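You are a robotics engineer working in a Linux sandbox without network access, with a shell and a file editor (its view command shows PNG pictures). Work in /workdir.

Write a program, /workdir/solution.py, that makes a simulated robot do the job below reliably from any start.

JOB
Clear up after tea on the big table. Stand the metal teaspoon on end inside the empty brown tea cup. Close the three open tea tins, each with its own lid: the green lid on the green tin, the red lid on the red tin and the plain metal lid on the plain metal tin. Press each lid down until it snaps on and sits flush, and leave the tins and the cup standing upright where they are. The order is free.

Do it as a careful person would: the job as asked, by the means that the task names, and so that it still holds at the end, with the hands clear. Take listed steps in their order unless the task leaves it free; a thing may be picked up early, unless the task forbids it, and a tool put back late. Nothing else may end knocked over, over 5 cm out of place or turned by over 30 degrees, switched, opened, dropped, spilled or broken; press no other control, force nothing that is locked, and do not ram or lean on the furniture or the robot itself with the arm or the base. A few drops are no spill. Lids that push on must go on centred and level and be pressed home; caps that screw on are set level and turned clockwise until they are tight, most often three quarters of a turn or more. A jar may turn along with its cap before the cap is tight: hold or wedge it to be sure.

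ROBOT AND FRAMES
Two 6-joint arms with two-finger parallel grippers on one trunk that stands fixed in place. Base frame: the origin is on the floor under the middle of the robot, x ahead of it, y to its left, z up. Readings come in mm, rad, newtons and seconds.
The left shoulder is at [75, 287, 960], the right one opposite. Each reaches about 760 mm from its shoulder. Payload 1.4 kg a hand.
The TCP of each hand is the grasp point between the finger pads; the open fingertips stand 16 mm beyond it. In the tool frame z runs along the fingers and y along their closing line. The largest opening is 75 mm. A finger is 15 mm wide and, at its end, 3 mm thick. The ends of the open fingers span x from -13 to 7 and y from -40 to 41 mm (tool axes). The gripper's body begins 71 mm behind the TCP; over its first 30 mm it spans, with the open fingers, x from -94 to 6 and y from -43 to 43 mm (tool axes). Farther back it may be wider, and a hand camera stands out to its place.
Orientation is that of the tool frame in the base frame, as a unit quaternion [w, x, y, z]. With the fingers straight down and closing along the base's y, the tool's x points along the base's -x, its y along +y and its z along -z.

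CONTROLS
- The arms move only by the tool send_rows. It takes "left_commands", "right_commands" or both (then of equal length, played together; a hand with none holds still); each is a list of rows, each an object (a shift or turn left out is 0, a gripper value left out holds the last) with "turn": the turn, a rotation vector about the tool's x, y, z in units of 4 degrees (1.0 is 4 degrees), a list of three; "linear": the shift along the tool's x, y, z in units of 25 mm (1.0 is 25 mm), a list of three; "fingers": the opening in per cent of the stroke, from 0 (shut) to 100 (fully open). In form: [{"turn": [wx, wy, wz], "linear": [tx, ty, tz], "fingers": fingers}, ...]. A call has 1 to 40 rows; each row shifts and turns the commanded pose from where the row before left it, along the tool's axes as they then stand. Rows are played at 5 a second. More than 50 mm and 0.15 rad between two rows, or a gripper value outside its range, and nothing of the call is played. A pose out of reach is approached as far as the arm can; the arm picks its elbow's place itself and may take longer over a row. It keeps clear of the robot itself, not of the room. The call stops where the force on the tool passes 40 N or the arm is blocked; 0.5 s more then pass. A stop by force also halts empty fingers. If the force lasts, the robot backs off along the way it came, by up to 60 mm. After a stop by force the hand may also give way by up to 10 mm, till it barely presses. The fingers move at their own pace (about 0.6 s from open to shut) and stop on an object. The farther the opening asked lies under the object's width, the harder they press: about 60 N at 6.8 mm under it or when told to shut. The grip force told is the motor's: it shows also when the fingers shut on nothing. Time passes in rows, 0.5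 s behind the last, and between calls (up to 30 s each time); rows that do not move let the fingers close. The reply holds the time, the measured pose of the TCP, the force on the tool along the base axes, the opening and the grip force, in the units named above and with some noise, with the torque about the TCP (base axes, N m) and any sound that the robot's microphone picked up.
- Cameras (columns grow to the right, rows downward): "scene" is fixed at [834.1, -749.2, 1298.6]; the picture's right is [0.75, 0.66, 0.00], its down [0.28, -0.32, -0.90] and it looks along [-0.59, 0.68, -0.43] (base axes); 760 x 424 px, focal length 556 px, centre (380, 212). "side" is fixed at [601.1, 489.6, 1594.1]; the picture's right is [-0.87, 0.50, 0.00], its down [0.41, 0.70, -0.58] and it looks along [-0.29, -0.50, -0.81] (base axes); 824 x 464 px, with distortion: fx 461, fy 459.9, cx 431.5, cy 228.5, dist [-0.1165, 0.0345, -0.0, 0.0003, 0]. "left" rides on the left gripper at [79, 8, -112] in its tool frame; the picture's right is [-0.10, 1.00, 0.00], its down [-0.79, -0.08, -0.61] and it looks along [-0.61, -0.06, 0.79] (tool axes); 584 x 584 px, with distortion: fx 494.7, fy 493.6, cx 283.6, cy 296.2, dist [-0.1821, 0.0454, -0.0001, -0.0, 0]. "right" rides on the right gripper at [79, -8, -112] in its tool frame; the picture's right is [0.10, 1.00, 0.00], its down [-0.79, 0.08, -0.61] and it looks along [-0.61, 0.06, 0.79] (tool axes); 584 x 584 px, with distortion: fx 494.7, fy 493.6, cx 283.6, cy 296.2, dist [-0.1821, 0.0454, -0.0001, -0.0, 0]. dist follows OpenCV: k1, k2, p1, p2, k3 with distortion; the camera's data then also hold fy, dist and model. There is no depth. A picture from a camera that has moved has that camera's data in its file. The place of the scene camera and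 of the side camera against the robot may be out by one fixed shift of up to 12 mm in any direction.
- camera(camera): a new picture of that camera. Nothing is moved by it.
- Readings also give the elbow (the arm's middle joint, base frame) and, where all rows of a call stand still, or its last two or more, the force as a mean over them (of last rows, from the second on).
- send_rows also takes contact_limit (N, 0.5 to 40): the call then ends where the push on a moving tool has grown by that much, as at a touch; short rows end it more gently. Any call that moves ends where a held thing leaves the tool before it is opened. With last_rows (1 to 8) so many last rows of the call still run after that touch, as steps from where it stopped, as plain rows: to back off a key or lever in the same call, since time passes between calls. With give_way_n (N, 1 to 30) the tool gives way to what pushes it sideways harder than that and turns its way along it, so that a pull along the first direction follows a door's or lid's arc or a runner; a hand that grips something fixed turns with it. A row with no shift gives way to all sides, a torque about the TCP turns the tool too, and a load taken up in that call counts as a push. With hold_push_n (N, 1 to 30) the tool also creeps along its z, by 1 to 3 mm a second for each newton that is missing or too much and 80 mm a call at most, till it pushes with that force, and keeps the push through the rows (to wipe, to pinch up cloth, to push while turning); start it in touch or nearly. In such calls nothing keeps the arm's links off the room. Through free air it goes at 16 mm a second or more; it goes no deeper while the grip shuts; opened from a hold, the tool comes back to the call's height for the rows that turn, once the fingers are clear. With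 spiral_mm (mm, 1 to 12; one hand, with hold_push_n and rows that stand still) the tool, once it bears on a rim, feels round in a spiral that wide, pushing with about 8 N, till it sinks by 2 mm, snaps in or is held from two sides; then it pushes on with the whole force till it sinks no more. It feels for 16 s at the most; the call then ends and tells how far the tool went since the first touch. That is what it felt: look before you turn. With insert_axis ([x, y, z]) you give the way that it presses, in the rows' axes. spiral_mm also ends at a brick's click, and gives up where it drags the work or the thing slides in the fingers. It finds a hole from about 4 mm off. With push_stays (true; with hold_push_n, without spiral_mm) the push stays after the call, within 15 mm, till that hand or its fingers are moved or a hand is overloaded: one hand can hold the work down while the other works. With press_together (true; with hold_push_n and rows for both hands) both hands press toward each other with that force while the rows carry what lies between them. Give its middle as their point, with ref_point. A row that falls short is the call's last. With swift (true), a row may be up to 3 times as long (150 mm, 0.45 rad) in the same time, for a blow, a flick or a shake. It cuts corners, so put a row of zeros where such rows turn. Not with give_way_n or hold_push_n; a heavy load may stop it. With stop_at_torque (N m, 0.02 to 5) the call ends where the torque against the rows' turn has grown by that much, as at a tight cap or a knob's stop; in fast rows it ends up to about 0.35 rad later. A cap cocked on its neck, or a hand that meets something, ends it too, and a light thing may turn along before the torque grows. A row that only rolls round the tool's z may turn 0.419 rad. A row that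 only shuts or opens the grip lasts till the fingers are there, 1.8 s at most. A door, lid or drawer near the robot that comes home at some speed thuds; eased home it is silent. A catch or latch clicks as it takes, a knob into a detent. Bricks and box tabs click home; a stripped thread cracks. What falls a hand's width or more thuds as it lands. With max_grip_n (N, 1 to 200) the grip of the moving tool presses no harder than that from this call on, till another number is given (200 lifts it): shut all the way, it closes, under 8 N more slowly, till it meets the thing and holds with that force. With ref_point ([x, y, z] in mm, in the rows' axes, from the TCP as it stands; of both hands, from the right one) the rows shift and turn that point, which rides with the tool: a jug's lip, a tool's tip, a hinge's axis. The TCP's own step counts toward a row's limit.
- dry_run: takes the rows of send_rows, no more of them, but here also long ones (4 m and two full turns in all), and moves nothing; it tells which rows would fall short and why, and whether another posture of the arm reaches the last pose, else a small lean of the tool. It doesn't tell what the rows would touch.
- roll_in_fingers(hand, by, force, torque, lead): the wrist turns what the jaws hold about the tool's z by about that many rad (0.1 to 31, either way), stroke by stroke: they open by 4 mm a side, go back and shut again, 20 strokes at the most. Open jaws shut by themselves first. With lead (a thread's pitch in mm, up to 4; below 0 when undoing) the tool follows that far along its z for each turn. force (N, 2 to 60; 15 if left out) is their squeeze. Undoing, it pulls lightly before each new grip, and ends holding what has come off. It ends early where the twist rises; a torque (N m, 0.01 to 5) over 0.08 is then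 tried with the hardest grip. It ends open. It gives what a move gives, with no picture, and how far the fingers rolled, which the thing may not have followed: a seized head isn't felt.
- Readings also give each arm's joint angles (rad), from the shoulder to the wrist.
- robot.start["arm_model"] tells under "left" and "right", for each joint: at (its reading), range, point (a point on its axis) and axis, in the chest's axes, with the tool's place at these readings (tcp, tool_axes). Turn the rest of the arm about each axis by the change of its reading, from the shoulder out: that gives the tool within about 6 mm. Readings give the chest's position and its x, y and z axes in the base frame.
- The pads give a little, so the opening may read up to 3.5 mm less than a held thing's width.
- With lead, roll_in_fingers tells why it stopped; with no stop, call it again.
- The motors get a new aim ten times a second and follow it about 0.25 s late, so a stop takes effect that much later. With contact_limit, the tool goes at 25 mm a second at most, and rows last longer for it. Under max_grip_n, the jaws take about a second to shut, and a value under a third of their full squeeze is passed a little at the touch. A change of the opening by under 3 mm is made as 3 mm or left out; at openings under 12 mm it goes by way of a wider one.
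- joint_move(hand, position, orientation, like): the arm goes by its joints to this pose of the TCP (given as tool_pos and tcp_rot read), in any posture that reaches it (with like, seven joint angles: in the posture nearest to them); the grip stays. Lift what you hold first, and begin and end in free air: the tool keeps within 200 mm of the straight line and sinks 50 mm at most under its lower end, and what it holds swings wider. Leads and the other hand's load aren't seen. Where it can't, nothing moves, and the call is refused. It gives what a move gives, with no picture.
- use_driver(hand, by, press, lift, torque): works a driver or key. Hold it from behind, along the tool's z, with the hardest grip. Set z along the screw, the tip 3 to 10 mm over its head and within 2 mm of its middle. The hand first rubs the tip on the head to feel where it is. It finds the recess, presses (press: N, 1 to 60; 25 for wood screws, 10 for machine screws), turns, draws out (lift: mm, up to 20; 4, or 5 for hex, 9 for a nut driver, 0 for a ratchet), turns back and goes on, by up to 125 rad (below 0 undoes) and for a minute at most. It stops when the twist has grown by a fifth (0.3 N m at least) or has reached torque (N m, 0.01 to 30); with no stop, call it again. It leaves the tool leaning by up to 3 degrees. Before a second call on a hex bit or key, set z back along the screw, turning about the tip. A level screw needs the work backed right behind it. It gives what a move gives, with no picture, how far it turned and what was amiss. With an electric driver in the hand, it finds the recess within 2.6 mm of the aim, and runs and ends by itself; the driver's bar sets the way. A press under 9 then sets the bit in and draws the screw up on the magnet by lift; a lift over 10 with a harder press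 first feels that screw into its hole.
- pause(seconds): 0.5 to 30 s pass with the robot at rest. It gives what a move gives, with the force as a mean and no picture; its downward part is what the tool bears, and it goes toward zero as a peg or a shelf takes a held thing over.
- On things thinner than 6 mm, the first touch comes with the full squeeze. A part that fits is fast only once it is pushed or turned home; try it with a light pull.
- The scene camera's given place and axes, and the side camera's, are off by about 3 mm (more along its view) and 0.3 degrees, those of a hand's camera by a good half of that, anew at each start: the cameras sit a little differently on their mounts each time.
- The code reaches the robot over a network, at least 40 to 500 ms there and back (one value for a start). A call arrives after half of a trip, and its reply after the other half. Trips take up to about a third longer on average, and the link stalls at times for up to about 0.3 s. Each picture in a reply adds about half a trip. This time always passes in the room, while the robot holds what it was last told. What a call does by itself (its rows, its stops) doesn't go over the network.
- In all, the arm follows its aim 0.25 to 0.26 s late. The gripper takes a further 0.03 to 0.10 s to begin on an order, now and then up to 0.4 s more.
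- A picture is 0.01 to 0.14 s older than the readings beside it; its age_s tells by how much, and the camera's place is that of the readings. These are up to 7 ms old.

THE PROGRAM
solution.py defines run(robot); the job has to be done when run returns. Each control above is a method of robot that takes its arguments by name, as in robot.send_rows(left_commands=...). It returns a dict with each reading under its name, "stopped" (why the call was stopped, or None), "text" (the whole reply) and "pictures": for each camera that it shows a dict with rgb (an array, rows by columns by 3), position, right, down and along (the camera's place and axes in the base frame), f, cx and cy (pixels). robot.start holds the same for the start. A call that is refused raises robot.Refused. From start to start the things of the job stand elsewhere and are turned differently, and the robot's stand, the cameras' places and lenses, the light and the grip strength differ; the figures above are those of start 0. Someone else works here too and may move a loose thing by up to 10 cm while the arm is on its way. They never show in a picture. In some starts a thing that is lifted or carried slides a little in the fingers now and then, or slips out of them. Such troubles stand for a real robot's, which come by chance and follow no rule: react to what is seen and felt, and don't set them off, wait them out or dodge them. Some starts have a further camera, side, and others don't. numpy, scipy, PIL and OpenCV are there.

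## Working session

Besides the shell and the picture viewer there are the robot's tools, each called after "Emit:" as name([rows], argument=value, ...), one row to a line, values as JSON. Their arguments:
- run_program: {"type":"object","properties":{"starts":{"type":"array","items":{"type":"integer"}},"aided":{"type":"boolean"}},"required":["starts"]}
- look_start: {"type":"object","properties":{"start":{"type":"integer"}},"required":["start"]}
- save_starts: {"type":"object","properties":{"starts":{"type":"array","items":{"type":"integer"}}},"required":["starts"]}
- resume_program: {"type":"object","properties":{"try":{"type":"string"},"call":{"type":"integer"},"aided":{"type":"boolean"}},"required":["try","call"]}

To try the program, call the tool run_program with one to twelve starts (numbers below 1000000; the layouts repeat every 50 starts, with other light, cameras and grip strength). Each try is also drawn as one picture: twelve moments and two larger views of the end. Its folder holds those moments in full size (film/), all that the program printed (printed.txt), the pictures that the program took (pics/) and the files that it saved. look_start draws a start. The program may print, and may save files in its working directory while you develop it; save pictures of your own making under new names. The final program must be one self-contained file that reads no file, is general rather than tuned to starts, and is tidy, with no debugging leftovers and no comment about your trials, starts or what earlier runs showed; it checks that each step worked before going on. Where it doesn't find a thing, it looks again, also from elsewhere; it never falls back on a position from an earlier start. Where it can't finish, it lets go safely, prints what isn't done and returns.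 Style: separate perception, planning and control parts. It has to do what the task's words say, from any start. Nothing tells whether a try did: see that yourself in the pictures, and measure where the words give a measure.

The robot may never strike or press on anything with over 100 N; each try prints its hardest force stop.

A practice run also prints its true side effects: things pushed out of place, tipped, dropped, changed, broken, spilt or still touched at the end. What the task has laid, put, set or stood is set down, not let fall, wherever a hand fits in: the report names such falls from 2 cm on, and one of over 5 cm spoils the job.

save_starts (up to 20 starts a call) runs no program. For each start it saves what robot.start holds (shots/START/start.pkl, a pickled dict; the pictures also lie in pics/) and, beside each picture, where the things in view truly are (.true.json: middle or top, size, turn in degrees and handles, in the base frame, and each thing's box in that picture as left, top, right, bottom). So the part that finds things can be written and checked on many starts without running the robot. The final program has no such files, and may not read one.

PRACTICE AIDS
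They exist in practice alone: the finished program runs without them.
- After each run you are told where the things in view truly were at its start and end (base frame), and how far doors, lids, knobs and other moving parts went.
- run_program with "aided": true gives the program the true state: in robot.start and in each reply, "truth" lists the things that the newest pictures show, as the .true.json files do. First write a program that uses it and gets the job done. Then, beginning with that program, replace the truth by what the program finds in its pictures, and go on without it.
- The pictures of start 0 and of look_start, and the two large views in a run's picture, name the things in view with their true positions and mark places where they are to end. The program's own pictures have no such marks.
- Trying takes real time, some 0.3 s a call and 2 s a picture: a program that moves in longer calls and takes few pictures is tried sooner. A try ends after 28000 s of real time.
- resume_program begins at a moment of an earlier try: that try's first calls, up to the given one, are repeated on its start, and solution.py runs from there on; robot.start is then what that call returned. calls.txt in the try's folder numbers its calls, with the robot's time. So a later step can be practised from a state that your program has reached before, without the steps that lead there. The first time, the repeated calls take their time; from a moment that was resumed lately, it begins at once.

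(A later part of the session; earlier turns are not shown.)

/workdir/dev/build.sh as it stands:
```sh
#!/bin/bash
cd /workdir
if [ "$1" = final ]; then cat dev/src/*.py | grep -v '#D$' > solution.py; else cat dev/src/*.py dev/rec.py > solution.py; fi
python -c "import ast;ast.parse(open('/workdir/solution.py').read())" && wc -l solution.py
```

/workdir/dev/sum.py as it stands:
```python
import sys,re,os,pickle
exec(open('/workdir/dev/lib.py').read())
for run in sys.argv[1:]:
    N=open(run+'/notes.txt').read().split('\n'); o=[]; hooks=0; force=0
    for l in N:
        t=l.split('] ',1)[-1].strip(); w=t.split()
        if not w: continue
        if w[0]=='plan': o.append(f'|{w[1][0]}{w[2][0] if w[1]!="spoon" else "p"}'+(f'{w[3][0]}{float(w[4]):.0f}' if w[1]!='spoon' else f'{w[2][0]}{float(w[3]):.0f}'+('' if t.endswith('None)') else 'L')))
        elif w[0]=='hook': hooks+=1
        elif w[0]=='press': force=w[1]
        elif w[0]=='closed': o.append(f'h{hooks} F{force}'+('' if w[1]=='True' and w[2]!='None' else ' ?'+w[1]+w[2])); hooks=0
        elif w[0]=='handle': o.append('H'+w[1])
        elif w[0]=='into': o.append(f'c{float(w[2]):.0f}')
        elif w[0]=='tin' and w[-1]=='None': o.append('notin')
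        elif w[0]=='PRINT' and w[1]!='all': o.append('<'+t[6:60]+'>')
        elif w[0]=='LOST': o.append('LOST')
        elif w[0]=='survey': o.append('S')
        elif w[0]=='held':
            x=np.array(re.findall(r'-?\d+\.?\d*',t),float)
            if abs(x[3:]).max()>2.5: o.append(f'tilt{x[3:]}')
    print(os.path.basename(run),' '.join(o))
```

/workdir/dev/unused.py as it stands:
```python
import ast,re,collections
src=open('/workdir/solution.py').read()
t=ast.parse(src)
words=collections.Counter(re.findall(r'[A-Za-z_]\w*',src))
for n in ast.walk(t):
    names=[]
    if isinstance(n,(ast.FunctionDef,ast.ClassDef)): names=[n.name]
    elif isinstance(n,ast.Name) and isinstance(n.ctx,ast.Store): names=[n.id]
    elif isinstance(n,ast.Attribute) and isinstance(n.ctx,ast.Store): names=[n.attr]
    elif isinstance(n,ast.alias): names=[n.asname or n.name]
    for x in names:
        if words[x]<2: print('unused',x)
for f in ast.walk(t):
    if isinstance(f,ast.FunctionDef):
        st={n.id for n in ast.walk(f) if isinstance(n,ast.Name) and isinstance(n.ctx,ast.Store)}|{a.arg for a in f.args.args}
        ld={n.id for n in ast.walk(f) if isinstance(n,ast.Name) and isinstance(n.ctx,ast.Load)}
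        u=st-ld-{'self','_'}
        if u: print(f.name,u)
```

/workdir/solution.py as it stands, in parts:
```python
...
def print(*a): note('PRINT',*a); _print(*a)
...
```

Emit:
run_program(starts=[285,335,85,89,80,87,84,83], aided=true)

```text
start 285: the program ran to its end; ended at 316 s after 166 calls; force stops 0; side effects: none; picture: runs/029_start285/film.png
truly, at the start (base frame, mm): tea caddy middle [349.0, -173.0, 794.0], turned -69.0 degrees; tea caddy middle [537.0, 37.0, 794.0], turned 49.0 degrees; tea tin middle [441.0, -121.0, 805.0], turned 135.0 degrees; teaspoon middle [388.0, 66.0, 747.0], turned -22.0 degrees; brown tea cup middle [574.0, 266.0, 779.0], turned -112.0 degrees; tea caddy lid middle [255.0, -99.0, 754.0], turned 45.0 degrees; tea tin lid middle [332.0, -7.0, 754.0], turned 45.0 degrees; takoyaki griddle switch middle [333.0, -319.0, 770.0], turned to -0.0 degrees (shut 0.0, open 20.0); takoyaki griddle middle [445.0, -332.0, 775.0], turned -135.0 degrees; tea caddy lid middle [523.0, 170.0, 754.0], turned 45.0 degrees; green tea cup middle [559.0, -149.0, 779.0], turned 45.0 degrees
truly, at the end (base frame, mm): tea caddy middle [349.0, -171.0, 794.0], turned -70.0 degrees; tea caddy middle [532.0, 41.0, 794.0], turned 53.0 degrees; tea tin middle [443.0, -123.0, 805.0], turned 136.0 degrees; teaspoon middle [578.0, 243.0, 808.0], turned 109.0 degrees; brown tea cup middle [574.0, 266.0, 779.0], turned -112.0 degrees; portable gas stove middle [219.0, -629.0, 785.0], turned -135.0 degrees; takoyaki griddle switch middle [333.0, -319.0, 770.0], turned to -0.0 degrees (shut 0.0, open 20.0); takoyaki griddle middle [445.0, -332.0, 775.0], turned -135.0 degrees; tea caddy lid middle [349.0, -171.0,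 839.0], turned 58.0 degrees; portable gas stove cartridge cover middle [141.0, -741.0, 821.0], turned to -0.0 degrees (shut 0.0, open 100.0); gas cartridge middle [153.0, -725.0, 785.0], turned -135.0 degrees; octopus dumpling middle [505.0, -597.0, 759.0], turned 94.0 degrees; octopus dumpling middle [542.0, -593.0, 762.0], turned 44.0 degrees; dumpling dish middle [523.0, -608.0, 751.0], turned 45.0 degrees; octopus dumpling middle [532.0, -631.0, 761.0], turned 140.0 degrees; tea tin lid middle [443.0, -123.0, 861.0], turned 35.0 degrees
truly, parts that move: takoyaki griddle switch turns from 0 (shut) to 20 (open) degrees: -0 at the start, -0 to -0 on the way, -0 at the end; portable gas stove cartridge cover turns from 0 (shut) to 100 (open) degrees: -0 at the start, -0 to -0 on the way, -0 at the end; coffee mill crank turns from 0 (shut) to 360 (open) degrees: -0 at the start, -0 to -0 on the way, -0 at the end; coffee mill drawer slides from 0 (shut) to 70 (open) mm: -0 at the start, -0 to -0 on the way, -0 at the end
all done

start 335: the program ran to its end; ended at 337 s after 188 calls; force stops 0; side effects: none; picture: runs/029_start335/film.png
truly, at the start (base frame, mm): tea caddy middle [349.0, -173.0, 794.0], turned -69.0 degrees; tea caddy middle [537.0, 37.0, 794.0], turned 49.0 degrees; tea tin middle [441.0, -121.0, 805.0], turned 135.0 degrees; teaspoon middle [388.0, 66.0, 747.0], turned -22.0 degrees; brown tea cup middle [573.0, 267.0, 779.0], turned -112.0 degrees; portable gas stove middle [219.0, -629.0, 785.0], turned -135.0 degrees; takoyaki griddle switch middle [333.0, -319.0, 770.0], turned to 0.0 degrees (shut 0.0, open 20.0); tea tin lid middle [332.0, -7.0, 754.0], turned 45.0 degrees; portable gas stove cartridge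 lever middle [87.0, -558.0, 785.0], slid to 0.0 (shut 0.0, open 30.0); takoyaki griddle middle [445.0, -332.0, 775.0], turned -135.0 degrees; tea caddy lid middle [523.0, 170.0, 754.0], turned 45.0 degrees; tea caddy lid middle [255.0, -99.0, 754.0], turned 45.0 degrees; portable stove knob middle [33.0, -613.0, 783.0], turned to 0.0 degrees (shut 0.0, open 150.0); portable gas stove cartridge cover middle [141.0, -740.0, 821.0], turned to -0.0 degrees (shut 0.0, open 100.0); gas cartridge middle [153.0, -725.0, 785.0], turned -135.0 degrees; octopus dumpling middle [505.0, -597.0, 759.0], turned 94.0 degrees
truly, at the end (base frame, mm): tea caddy middle [349.0, -172.0, 794.0], turned -70.0 degrees; tea caddy middle [534.0, 40.0, 794.0], turned 52.0 degrees; tea tin middle [441.0, -121.0, 805.0], turned 135.0 degrees; teaspoon middle [577.0, 249.0, 804.0], turned 106.0 degrees; brown tea cup middle [573.0, 267.0, 779.0], turned -112.0 degrees; takoyaki griddle switch middle [333.0, -319.0, 770.0], turned to 0.0 degrees (shut 0.0, open 20.0); portable gas stove middle [219.0, -629.0, 785.0], turned -135.0 degrees; portable gas stove cartridge lever middle [87.0, -558.0, 785.0], slid to 0.0 (shut 0.0, open 30.0); takoyaki griddle middle [445.0, -332.0, 775.0], turned -135.0 degrees; tea caddy lid middle [349.0, -172.0, 839.0], turned 60.0 degrees; portable stove knob middle [33.0, -613.0, 783.0], turned to 0.0 degrees (shut 0.0, open 150.0); portable gas stove cartridge cover middle [141.0, -740.0, 821.0], turned to -0.0 degrees (shut 0.0, open 100.0); gas cartridge middle [153.0, -725.0, 785.0], turned -135.0 degrees; octopus dumpling middle [505.0, -597.0, 759.0], turned 94.0 degrees; octopus dumpling middle [542.0, -593.0, 762.0], turned 44.0 degrees; dumpling dish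 middle [523.0, -608.0, 751.0], turned 45.0 degrees
truly, parts that move: takoyaki griddle switch turns from 0 (shut) to 20 (open) degrees: 0 at the start, 0 to 0 on the way, 0 at the end; portable gas stove cartridge lever slides from 0 (shut) to 30 (open) mm: 0 at the start, 0 to 0 on the way, 0 at the end; portable stove knob turns from 0 (shut) to 150 (open) degrees: 0 at the start, 0 to 0 on the way, 0 at the end; portable gas stove cartridge cover turns from 0 (shut) to 100 (open) degrees: -0 at the start, -0 to -0 on the way, -0 at the end; coffee mill crank turns from 0 (shut) to 360 (open) degrees: -0 at the start, -0 to -0 on the way, -0 at the end; coffee mill drawer slides from 0 (shut) to 70 (open) mm: -0 at the start, -0 to -0 on the way, -0 at the end
spoon: stopped in row 5 (left hand): the held thing left the tool; the commanded pose is now the measured one
all done

start 85: the program ran to its end; ended at 328 s after 184 calls; force stops 0; side effects: none; picture: runs/029_start85/film.png
truly, at the start (base frame, mm): tea caddy middle [349.0, -173.0, 794.0], turned -69.0 degrees; tea caddy middle [537.0, 37.0, 794.0], turned 49.0 degrees; tea tin middle [441.0, -121.0, 805.0], turned 135.0 degrees; teaspoon middle [388.0, 66.0, 747.0], turned -22.0 degrees; brown tea cup middle [573.0, 267.0, 779.0], turned -112.0 degrees; tea caddy lid middle [255.0, -99.0, 754.0], turned 45.0 degrees; tea tin lid middle [332.0, -7.0, 754.0], turned 45.0 degrees; takoyaki griddle switch middle [333.0, -319.0, 770.0], turned to -0.0 degrees (shut 0.0, open 20.0); takoyaki griddle middle [445.0, -332.0, 775.0], turned -135.0 degrees; tea caddy lid middle [523.0, 170.0, 754.0], turned 45.0 degrees; green tea cup middle [559.0, -148.0, 779.0], turned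 45.0 degrees
truly, at the end (base frame, mm): tea caddy middle [347.0, -165.0, 794.0], turned -82.0 degrees; tea caddy middle [538.0, 38.0, 794.0], turned 44.0 degrees; tea tin middle [440.0, -121.0, 805.0], turned 135.0 degrees; teaspoon middle [576.0, 244.0, 810.0], turned 131.0 degrees; brown tea cup middle [573.0, 267.0, 779.0], turned -112.0 degrees; portable gas stove middle [219.0, -629.0, 785.0], turned -135.0 degrees; takoyaki griddle switch middle [333.0, -319.0, 770.0], turned to -0.0 degrees (shut 0.0, open 20.0); portable gas stove cartridge lever middle [87.0, -558.0, 785.0], slid to 0.0 (shut 0.0, open 30.0); takoyaki griddle middle [445.0, -332.0, 775.0], turned -135.0 degrees; tea caddy lid middle [347.0, -165.0, 839.0], turned 46.0 degrees; portable stove knob middle [33.0, -613.0, 783.0], turned to 0.0 degrees (shut 0.0, open 150.0); portable gas stove cartridge cover middle [141.0, -740.0, 821.0], turned to -0.0 degrees (shut 0.0, open 100.0); octopus dumpling middle [505.0, -597.0, 759.0], turned 94.0 degrees; octopus dumpling middle [542.0, -593.0, 762.0], turned 44.0 degrees; dumpling dish middle [523.0, -608.0, 751.0], turned 45.0 degrees; octopus dumpling middle [532.0, -631.0, 761.0], turned 140.0 degrees
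truly, parts that move: takoyaki griddle switch turns from 0 (shut) to 20 (open) degrees: -0 at the start, -0 to -0 on the way, -0 at the end; portable gas stove cartridge lever slides from 0 (shut) to 30 (open) mm: 0 at the start, 0 to 0 on the way, 0 at the end; portable stove knob turns from 0 (shut) to 150 (open) degrees: 0 at the start, 0 to 0 on the way, 0 at the end; portable gas stove cartridge cover turns from 0 (shut) to 100 (open) degrees: -0 at the start, -0 to -0 on the way, -0 at the end; coffee mill crank turns from 0 (shut) to 360 (open) degrees: -0 at the start, -0 to -0 on the way, -0 at the end; coffee mill drawer slides from 0 (shut) to 70 (open) mm: -0 at the start, -0 to -0 on the way, -0 at the end
spoon: the spoon is not where it was
all done

start 89: the program ran to its end; ended at 394 s after 193 calls; force stops 0; side effects: none; picture: runs/029_start89/film.png
truly, at the start (base frame, mm): tea caddy middle [498.0, -259.0, 794.0], turned -45.0 degrees; tea caddy middle [491.0, 50.0, 794.0], turned 97.0 degrees; tea tin middle [511.0, -145.0, 805.0], turned 3.0 degrees; teaspoon middle [413.0, -121.0, 747.0], turned 87.0 degrees; brown tea cup middle [511.0, 237.0, 779.0], turned 167.0 degrees; tea caddy lid middle [350.0, -290.0, 754.0], turned 90.0 degrees; tea tin lid middle [340.0, -170.0, 754.0], turned 90.0 degrees; tea caddy lid middle [350.0, 90.0, 754.0], turned 90.0 degrees; takoyaki griddle switch middle [561.0, -390.0, 770.0], turned to -0.0 degrees (shut 0.0, open 20.0); green tea cup middle [600.0, -110.0, 779.0], turned 90.0 degrees; takoyaki griddle middle [650.0, -320.0, 775.0], turned -90.0 degrees; coffee mill crank middle [640.0, 202.0, 907.0], turned to -0.0 degrees (shut 0.0, open 360.0); sesame mortar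 middle [630.0, 40.0, 772.0], turned 90.0 degrees
truly, at the end (base frame, mm): tea caddy middle [495.0, -259.0, 794.0], turned -43.0 degrees; tea caddy middle [486.0, 51.0, 794.0], turned 97.0 degrees; tea tin middle [510.0, -145.0, 805.0], turned 3.0 degrees; teaspoon middle [516.0, 217.0, 806.0], turned 106.0 degrees; brown tea cup middle [511.0, 237.0, 779.0], turned 167.0 degrees; tea caddy lid middle [495.0, -259.0, 839.0], turned 62.0 degrees; kitchen timer middle [400.0, 785.0, 915.0], turned -180.0 degrees; pickle press screw middle [630.0, 521.0, 980.0], turned to 0.0 degrees (shut 0.0, open 2160.0); takoyaki griddle switch middle [561.0, -390.0, 770.0], turned to -0.0 degrees (shut 0.0, open 20.0); pickle press spindle middle [630.0, 530.0, 947.0], slid to 0.0 (shut 0.0, open 121.0); kitchen timer start key middle [366.0, 809.0, 930.0], slid to -0.0 (shut 0.0, open 3.0); kitchen timer seconds key middle [400.0, 809.0, 930.0], slid to -0.0 (shut 0.0, open 3.0); pickle press plate middle [630.0, 530.0, 875.0], slid to -0.0 (shut 0.0, open 25.0); kitchen timer minute key middle [434.0, 809.0, 930.0], slid to -0.0 (shut 0.0, open 3.0); tea tin lid middle [510.0, -145.0, 861.0], turned 74.0 degrees; pickle press middle [630.0, 530.0, 848.0], turned -90.0 degrees
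truly, parts that move: takoyaki griddle switch turns from 0 (shut) to 20 (open) degrees: -0 at the start, -0 to -0 on the way, -0 at the end; coffee mill crank turns from 0 (shut) to 360 (open) degrees: -0 at the start, -0 to -0 on the way, -0 at the end; coffee mill drawer slides from 0 (shut) to 70 (open) mm: -0 at the start, -0 to -0 on the way, -0 at the end; pickle press screw turns from 0 (shut) to 2160 (open) degrees: 0 at the start, 0 to 0 on the way, 0 at the end; pickle press spindle slides from 0 (shut) to 121 (open) mm: 0 at the start, 0 to 0 on the way, 0 at the end; pickle press plate slides from 0 (shut) to 25 (open) mm: -0 at the start, -0 to -0 on the way, -0 at the end; kitchen timer start key slides from 0 (shut) to 3 (open) mm: -0 at the start, -0 to -0 on the way, -0 at the end; kitchen timer seconds key slides from 0 (shut) to 3 (open) mm: -0 at the start, -0 to -0 on the way, -0 at the end
spoon: the spoon is not where it was
all done

start 80: the program ran to its end; ended at 327 s after 179 calls; force stops 0; side effects: none; picture: runs/029_start80/film.png
truly, at the start (base frame, mm): tea caddy middle [505.0, -189.0, 794.0], turned -131.0 degrees; tea caddy middle [529.0, 180.0, 794.0], turned 89.0 degrees; tea tin middle [475.0, -12.0, 805.0], turned 179.0 degrees; teaspoon middle [446.0, 102.0, 747.0], turned 175.0 degrees; brown tea cup middle [570.0, 402.0, 779.0], turned 46.0 degrees; tea caddy lid middle [400.0, 190.0, 754.0], turned 90.0 degrees; tea tin lid middle [390.0, -70.0, 754.0], turned 90.0 degrees; tea caddy lid middle [400.0, -190.0, 754.0], turned 90.0 degrees; coffee mill crank middle [690.0, 302.0, 907.0], turned to -0.0 degrees (shut 0.0, open 360.0); takoyaki griddle switch middle [611.0, -290.0, 770.0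], turned to -0.0 degrees (shut 0.0, open 20.0)
truly, at the end (base frame, mm): tea caddy middle [501.0, -189.0, 794.0], turned -129.0 degrees; tea caddy middle [520.0, 182.0, 794.0], turned 78.0 degrees; tea tin middle [475.0, -14.0, 805.0], turned 179.0 degrees; teaspoon middle [580.0, 382.0, 811.0], turned 145.0 degrees; brown tea cup middle [570.0, 402.0, 779.0], turned 46.0 degrees; tea caddy lid middle [501.0, -189.0, 839.0], turned 88.0 degrees; tea caddy lid middle [520.0, 182.0, 839.0], turned 93.0 degrees; portable gas stove cartridge lever middle [606.0, -633.0, 785.0], slid to 0.0 (shut 0.0, open 30.0); takoyaki griddle switch middle [611.0, -290.0, 770.0], turned to -0.0 degrees (shut 0.0, open 20.0)
truly, parts that move: coffee mill crank turns from 0 (shut) to 360 (open) degrees: -0 at the start, -0 to -0 on the way, -0 at the end; takoyaki griddle switch turns from 0 (shut) to 20 (open) degrees: -0 at the start, -0 to -0 on the way, -0 at the end; coffee mill drawer slides from 0 (shut) to 70 (open) mm: -0 at the start, -0 to -0 on the way, -0 at the end; pickle press screw turns from 0 (shut) to 2160 (open) degrees: 0 at the start, 0 to 0 on the way, 0 at the end; pickle press spindle slides from 0 (shut) to 121 (open) mm: 0 at the start, 0 to 0 on the way, 0 at the end; portable gas stove gas pointer turns from 0 (shut) to 60 (open) degrees: -0 at the start, -0 to -0 on the way, -0 at the end; toaster browning dial turns from 0 (shut) to 250 (open) degrees: 100 at the start, 100 to 100 on the way, 100 at the end; pickle press plate slides from 0 (shut) to 25 (open) mm: -0 at the start, -0 to -0 on the way, -0 at the end
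all done

start 87: the program ran to its end; ended at 277 s after 155 calls; force stops 0; side effects: none; picture: runs/029_start87/film.png
truly, at the start (base frame, mm): tea caddy middle [454.0, -309.0, 794.0], turned 63.0 degrees; tea caddy middle [473.0, 73.0, 794.0], turned 60.0 degrees; tea tin middle [488.0, -79.0, 805.0], turned -121.0 degrees; teaspoon middle [314.0, -46.0, 747.0], turned 50.0 degrees; brown tea cup middle [408.0, 268.0, 779.0], turned 29.0 degrees; tea caddy lid middle [350.0, 90.0, 754.0], turned 90.0 degrees; tea tin lid middle [340.0, -170.0, 754.0], turned 90.0 degrees; tea caddy lid middle [350.0, -290.0, 754.0], turned 90.0 degrees; coffee mill crank middle [640.0, 203.0, 907.0], turned to -0.0 degrees (shut 0.0, open 360.0); takoyaki griddle switch middle [561.0, -390.0, 770.0], turned to -0.0 degrees (shut 0.0, open 20.0); sesame mortar middle [630.0, 40.0, 772.0], turned 90.0 degrees; green tea cup middle [600.0, -110.0, 779.0], turned 90.0 degrees
truly, at the end (base frame, mm): tea caddy middle [450.0, -309.0, 794.0], turned 61.0 degrees; tea caddy middle [469.0, 78.0, 794.0], turned 51.0 degrees; tea tin middle [487.0, -79.0, 805.0], turned -121.0 degrees; teaspoon middle [407.0, 251.0, 804.0], turned 88.0 degrees; brown tea cup middle [408.0, 268.0, 779.0], turned 29.0 degrees; tea caddy lid middle [450.0, -309.0, 839.0], turned 106.0 degrees; pickle press screw middle [630.0, 521.0, 980.0], turned to 0.0 degrees (shut 0.0, open 2160.0); kitchen timer middle [400.0, 785.0, 915.0], turned -180.0 degrees; pickle press spindle middle [630.0, 530.0, 947.0], slid to 0.0 (shut 0.0, open 121.0); takoyaki griddle switch middle [561.0, -390.0, 770.0], turned to -0.0 degrees (shut 0.0, open 20.0); kitchen timer start key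 middle [366.0, 809.0, 930.0], slid to -0.0 (shut 0.0, open 3.0); pickle press plate middle [630.0, 530.0, 875.0], slid to -0.0 (shut 0.0, open 25.0); kitchen timer seconds key middle [400.0, 809.0, 930.0], slid to -0.0 (shut 0.0, open 3.0); kitchen timer minute key middle [434.0, 809.0, 930.0], slid to -0.0 (shut 0.0, open 3.0); pickle press middle [630.0, 530.0, 848.0], turned -90.0 degrees; tea caddy lid middle [469.0, 78.0, 839.0], turned 109.0 degrees
truly, parts that move: coffee mill crank turns from 0 (shut) to 360 (open) degrees: -0 at the start, -0 to -0 on the way, -0 at the end; takoyaki griddle switch turns from 0 (shut) to 20 (open) degrees: -0 at the start, -0 to -0 on the way, -0 at the end; coffee mill drawer slides from 0 (shut) to 70 (open) mm: -0 at the start, -0 to -0 on the way, -0 at the end; pickle press screw turns from 0 (shut) to 2160 (open) degrees: 0 at the start, 0 to 0 on the way, 0 at the end; pickle press spindle slides from 0 (shut) to 121 (open) mm: 0 at the start, 0 to 0 on the way, 0 at the end; pickle press plate slides from 0 (shut) to 25 (open) mm: -0 at the start, -0 to -0 on the way, -0 at the end; kitchen timer start key slides from 0 (shut) to 3 (open) mm: -0 at the start, -0 to -0 on the way, -0 at the end; kitchen timer seconds key slides from 0 (shut) to 3 (open) mm: -0 at the start, -0 to -0 on the way, -0 at the end
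all done

start 84: the program ran to its end; ended at 378 s after 180 calls; force stops 0; side effects: none; picture: runs/029_start84/film.png
truly, at the start (base frame, mm): tea caddy middle [575.0, -273.0, 794.0], turned -140.0 degrees; tea caddy middle [580.0, 45.0, 794.0], turned -141.0 degrees; tea tin middle [548.0, -147.0, 805.0], turned 7.0 degrees; teaspoon middle [440.0, -47.0, 747.0], turned 152.0 degrees; brown tea cup middle [438.0, 217.0, 779.0], turned 124.0 degrees; tea caddy lid middle [450.0, 90.0, 754.0], turned 90.0 degrees; tea caddy lid middle [450.0, -290.0, 754.0], turned 90.0 degrees; tea tin lid middle [440.0, -170.0, 754.0], turned 90.0 degrees
truly, at the end (base frame, mm): tea caddy middle [569.0, -274.0, 794.0], turned -138.0 degrees; tea caddy middle [577.0, 45.0, 794.0], turned -140.0 degrees; tea tin middle [546.0, -148.0, 805.0], turned 7.0 degrees; teaspoon middle [448.0, 241.0, 810.0], turned -105.0 degrees; brown tea cup middle [438.0, 217.0, 779.0], turned 124.0 degrees; tea caddy lid middle [569.0, -274.0, 839.0], turned 92.0 degrees; kitchen timer start key middle [466.0, 809.0, 930.0], slid to -0.0 (shut 0.0, open 3.0); kitchen timer middle [500.0, 785.0, 915.0], turned -180.0 degrees; tea tin lid middle [546.0, -148.0, 861.0], turned 89.0 degrees; kitchen timer seconds key middle [500.0, 809.0, 930.0], slid to -0.0 (shut 0.0, open 3.0)
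truly, parts that move: coffee mill crank turns from 0 (shut) to 360 (open) degrees: -0 at the start, -0 to -0 on the way, -0 at the end; coffee mill drawer slides from 0 (shut) to 70 (open) mm: -0 at the start, -0 to -0 on the way, -0 at the end; pickle press screw turns from 0 (shut) to 2160 (open) degrees: 0 at the start, 0 to 0 on the way, 0 at the end; pickle press spindle slides from 0 (shut) to 121 (open) mm: 0 at the start, 0 to 0 on the way, 0 at the end; pickle press plate slides from 0 (shut) to 25 (open) mm: -0 at the start, -0 to -0 on the way, -0 at the end; kitchen timer start key slides from 0 (shut) to 3 (open) mm: -0 at the start, -0 to -0 on the way, -0 at the end; kitchen timer seconds key slides from 0 (shut) to 3 (open) mm: -0 at the start, -0 to -0 on the way, -0 at the end; takoyaki griddle switch turns from 0 (shut) to 20 (open) degrees: -0 at the start, -0 to -0 on the way, -0 at the end
all done

start 83: the program ran to its end; ended at 354 s after 184 calls; force stops 0; side effects: none; picture: runs/029_start83/film.png
truly, at the start (base frame, mm): tea caddy middle [565.0, -302.0, 794.0], turned 134.0 degrees; tea caddy middle [585.0, 38.0, 794.0], turned 36.0 degrees; tea tin middle [570.0, -115.0, 805.0], turned -124.0 degrees; teaspoon middle [426.0, -59.0, 747.0], turned -164.0 degrees; brown tea cup middle [564.0, 292.0, 779.0], turned -177.0 degrees; tea caddy lid middle [450.0, 90.0, 754.0], turned 90.0 degrees; tea tin lid middle [440.0, -170.0, 754.0], turned 90.0 degrees; tea caddy lid middle [450.0, -290.0, 754.0], turned 90.0 degrees
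truly, at the end (base frame, mm): tea caddy middle [564.0, -301.0, 794.0], turned 130.0 degrees; tea caddy middle [579.0, 38.0, 794.0], turned 36.0 degrees; tea tin middle [569.0, -115.0, 805.0], turned -124.0 degrees; teaspoon middle [570.0, 318.0, 811.0], turned -104.0 degrees; brown tea cup middle [564.0, 292.0, 779.0], turned -177.0 degrees; tea caddy lid middle [564.0, -301.0, 839.0], turned 88.0 degrees; kitchen timer start key middle [466.0, 809.0, 930.0], slid to -0.0 (shut 0.0, open 3.0); kitchen timer middle [500.0, 785.0, 915.0], turned -180.0 degrees; kitchen timer seconds key middle [500.0, 809.0, 930.0], slid to -0.0 (shut 0.0, open 3.0)
truly, parts that move: coffee mill crank turns from 0 (shut) to 360 (open) degrees: -0 at the start, -0 to -0 on the way, -0 at the end; coffee mill drawer slides from 0 (shut) to 70 (open) mm: -0 at the start, -0 to -0 on the way, -0 at the end; pickle press screw turns from 0 (shut) to 2160 (open) degrees: 0 at the start, 0 to 0 on the way, 0 at the end; pickle press spindle slides from 0 (shut) to 121 (open) mm: 0 at the start, 0 to 0 on the way, 0 at the end; pickle press plate slides from 0 (shut) to 25 (open) mm: -0 at the start, -0 to -0 on the way, -0 at the end; kitchen timer start key slides from 0 (shut) to 3 (open) mm: -0 at the start, -0 to -0 on the way, -0 at the end; kitchen timer seconds key slides from 0 (shut) to 3 (open) mm: -0 at the start, -0 to -0 on the way, -0 at the end; takoyaki griddle switch turns from 0 (shut) to 20 (open) degrees: -0 at the start, -0 to -0 on the way, -0 at the end
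spoon: the spoon is not where it was
all done
```

```bash
cd /workdir && python dev/sum.py runs/029*; grep -h '] table\|swing' runs/029_start{285,335,85}/notes.txt | paste -s | cut -c1-400; grep -h '] plan .* lid' runs/029_start285/notes.txt | cut -c1-80
```

```text
029_start285 S |mll16 h11 F16 |rll14 h7 F10 |gll13 h6 F25 |spl15 c15 H0.72
029_start335 S |mll16 h6 F13 |rll14 h7 F16 |gll13 h6 F13 |spl15 c15 LOST <spoon: stopped in row 5 (left hand): the held thing le> S |spl9 c9 H0.75
029_start80 S |glr17 h6 F19 |rll17 h6 F19 |mlr16 h5 F19 |spr10L |spl15 c15 H0.44 H0.74
029_start83 S |glr17 h5 F16 |mlr17 h6 F22 |rll14 h7 F16 |spr12L <spoon: the spoon is not where it was> |spr7L |spl15 c15 H0.80
029_start84 S |mlr17 h6 F16 |glr17 h6 F13 |rll13 h6 F22 |spr13L |spl16 c16 H0.88
029_start85 S |mll16 h10 F19 |rll14 h7 F22 |gll13 h10 F16 |spl15 c15 <spoon: the spoon is not where it was> |spl15 c15 H0.39 H0.78
029_start87 S |mlr17 h6 F22 |rll16 h7 F22 |glr14 h5 F19 |spl15 c16 H0.76
029_start89 S |glr17 h6 F16 |mlr17 h6 F16 |rll15 h6 F22 |spr12L <spoon: the spoon is not where it was> |spl10L |spl14 c14 H0.44 H0.79
[22] table -45.00	[150] swing [  19.7 -126.     2. ]	[21] table -45.00	[135] swing [ 67.7 -56.6   2.8]	[177] swing [-26.5 -34.6   3.9]	[22] table -45.00	[168] swing [ 14.4 -43.4   2.1]
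[25] plan metal lid left 15.69 (-37.72812342613834, 29.999999999999996)
[62] plan red lid left 13.95 (5.604145491586924, 29.999999999999996)
[101] plan green lid left 13.23 (-63.81772213766664, 29.999999999999996)
```

```bash
cd /workdir && bash dev/build.sh final && awk 'length>120{print FILENAME": "FNR": "length}' solution.py; grep -n 'note(\|#D\|REC\|truth\|open(' solution.py; python dev/unused.py; python -c "import solution; print('ok')"; cp solution.py dev/final_v27.py
```

```text
1724 solution.py
unused __enter__
unused __exit__
outline {'toward'}
__exit__ {'setback', 'trace'}
ok
```

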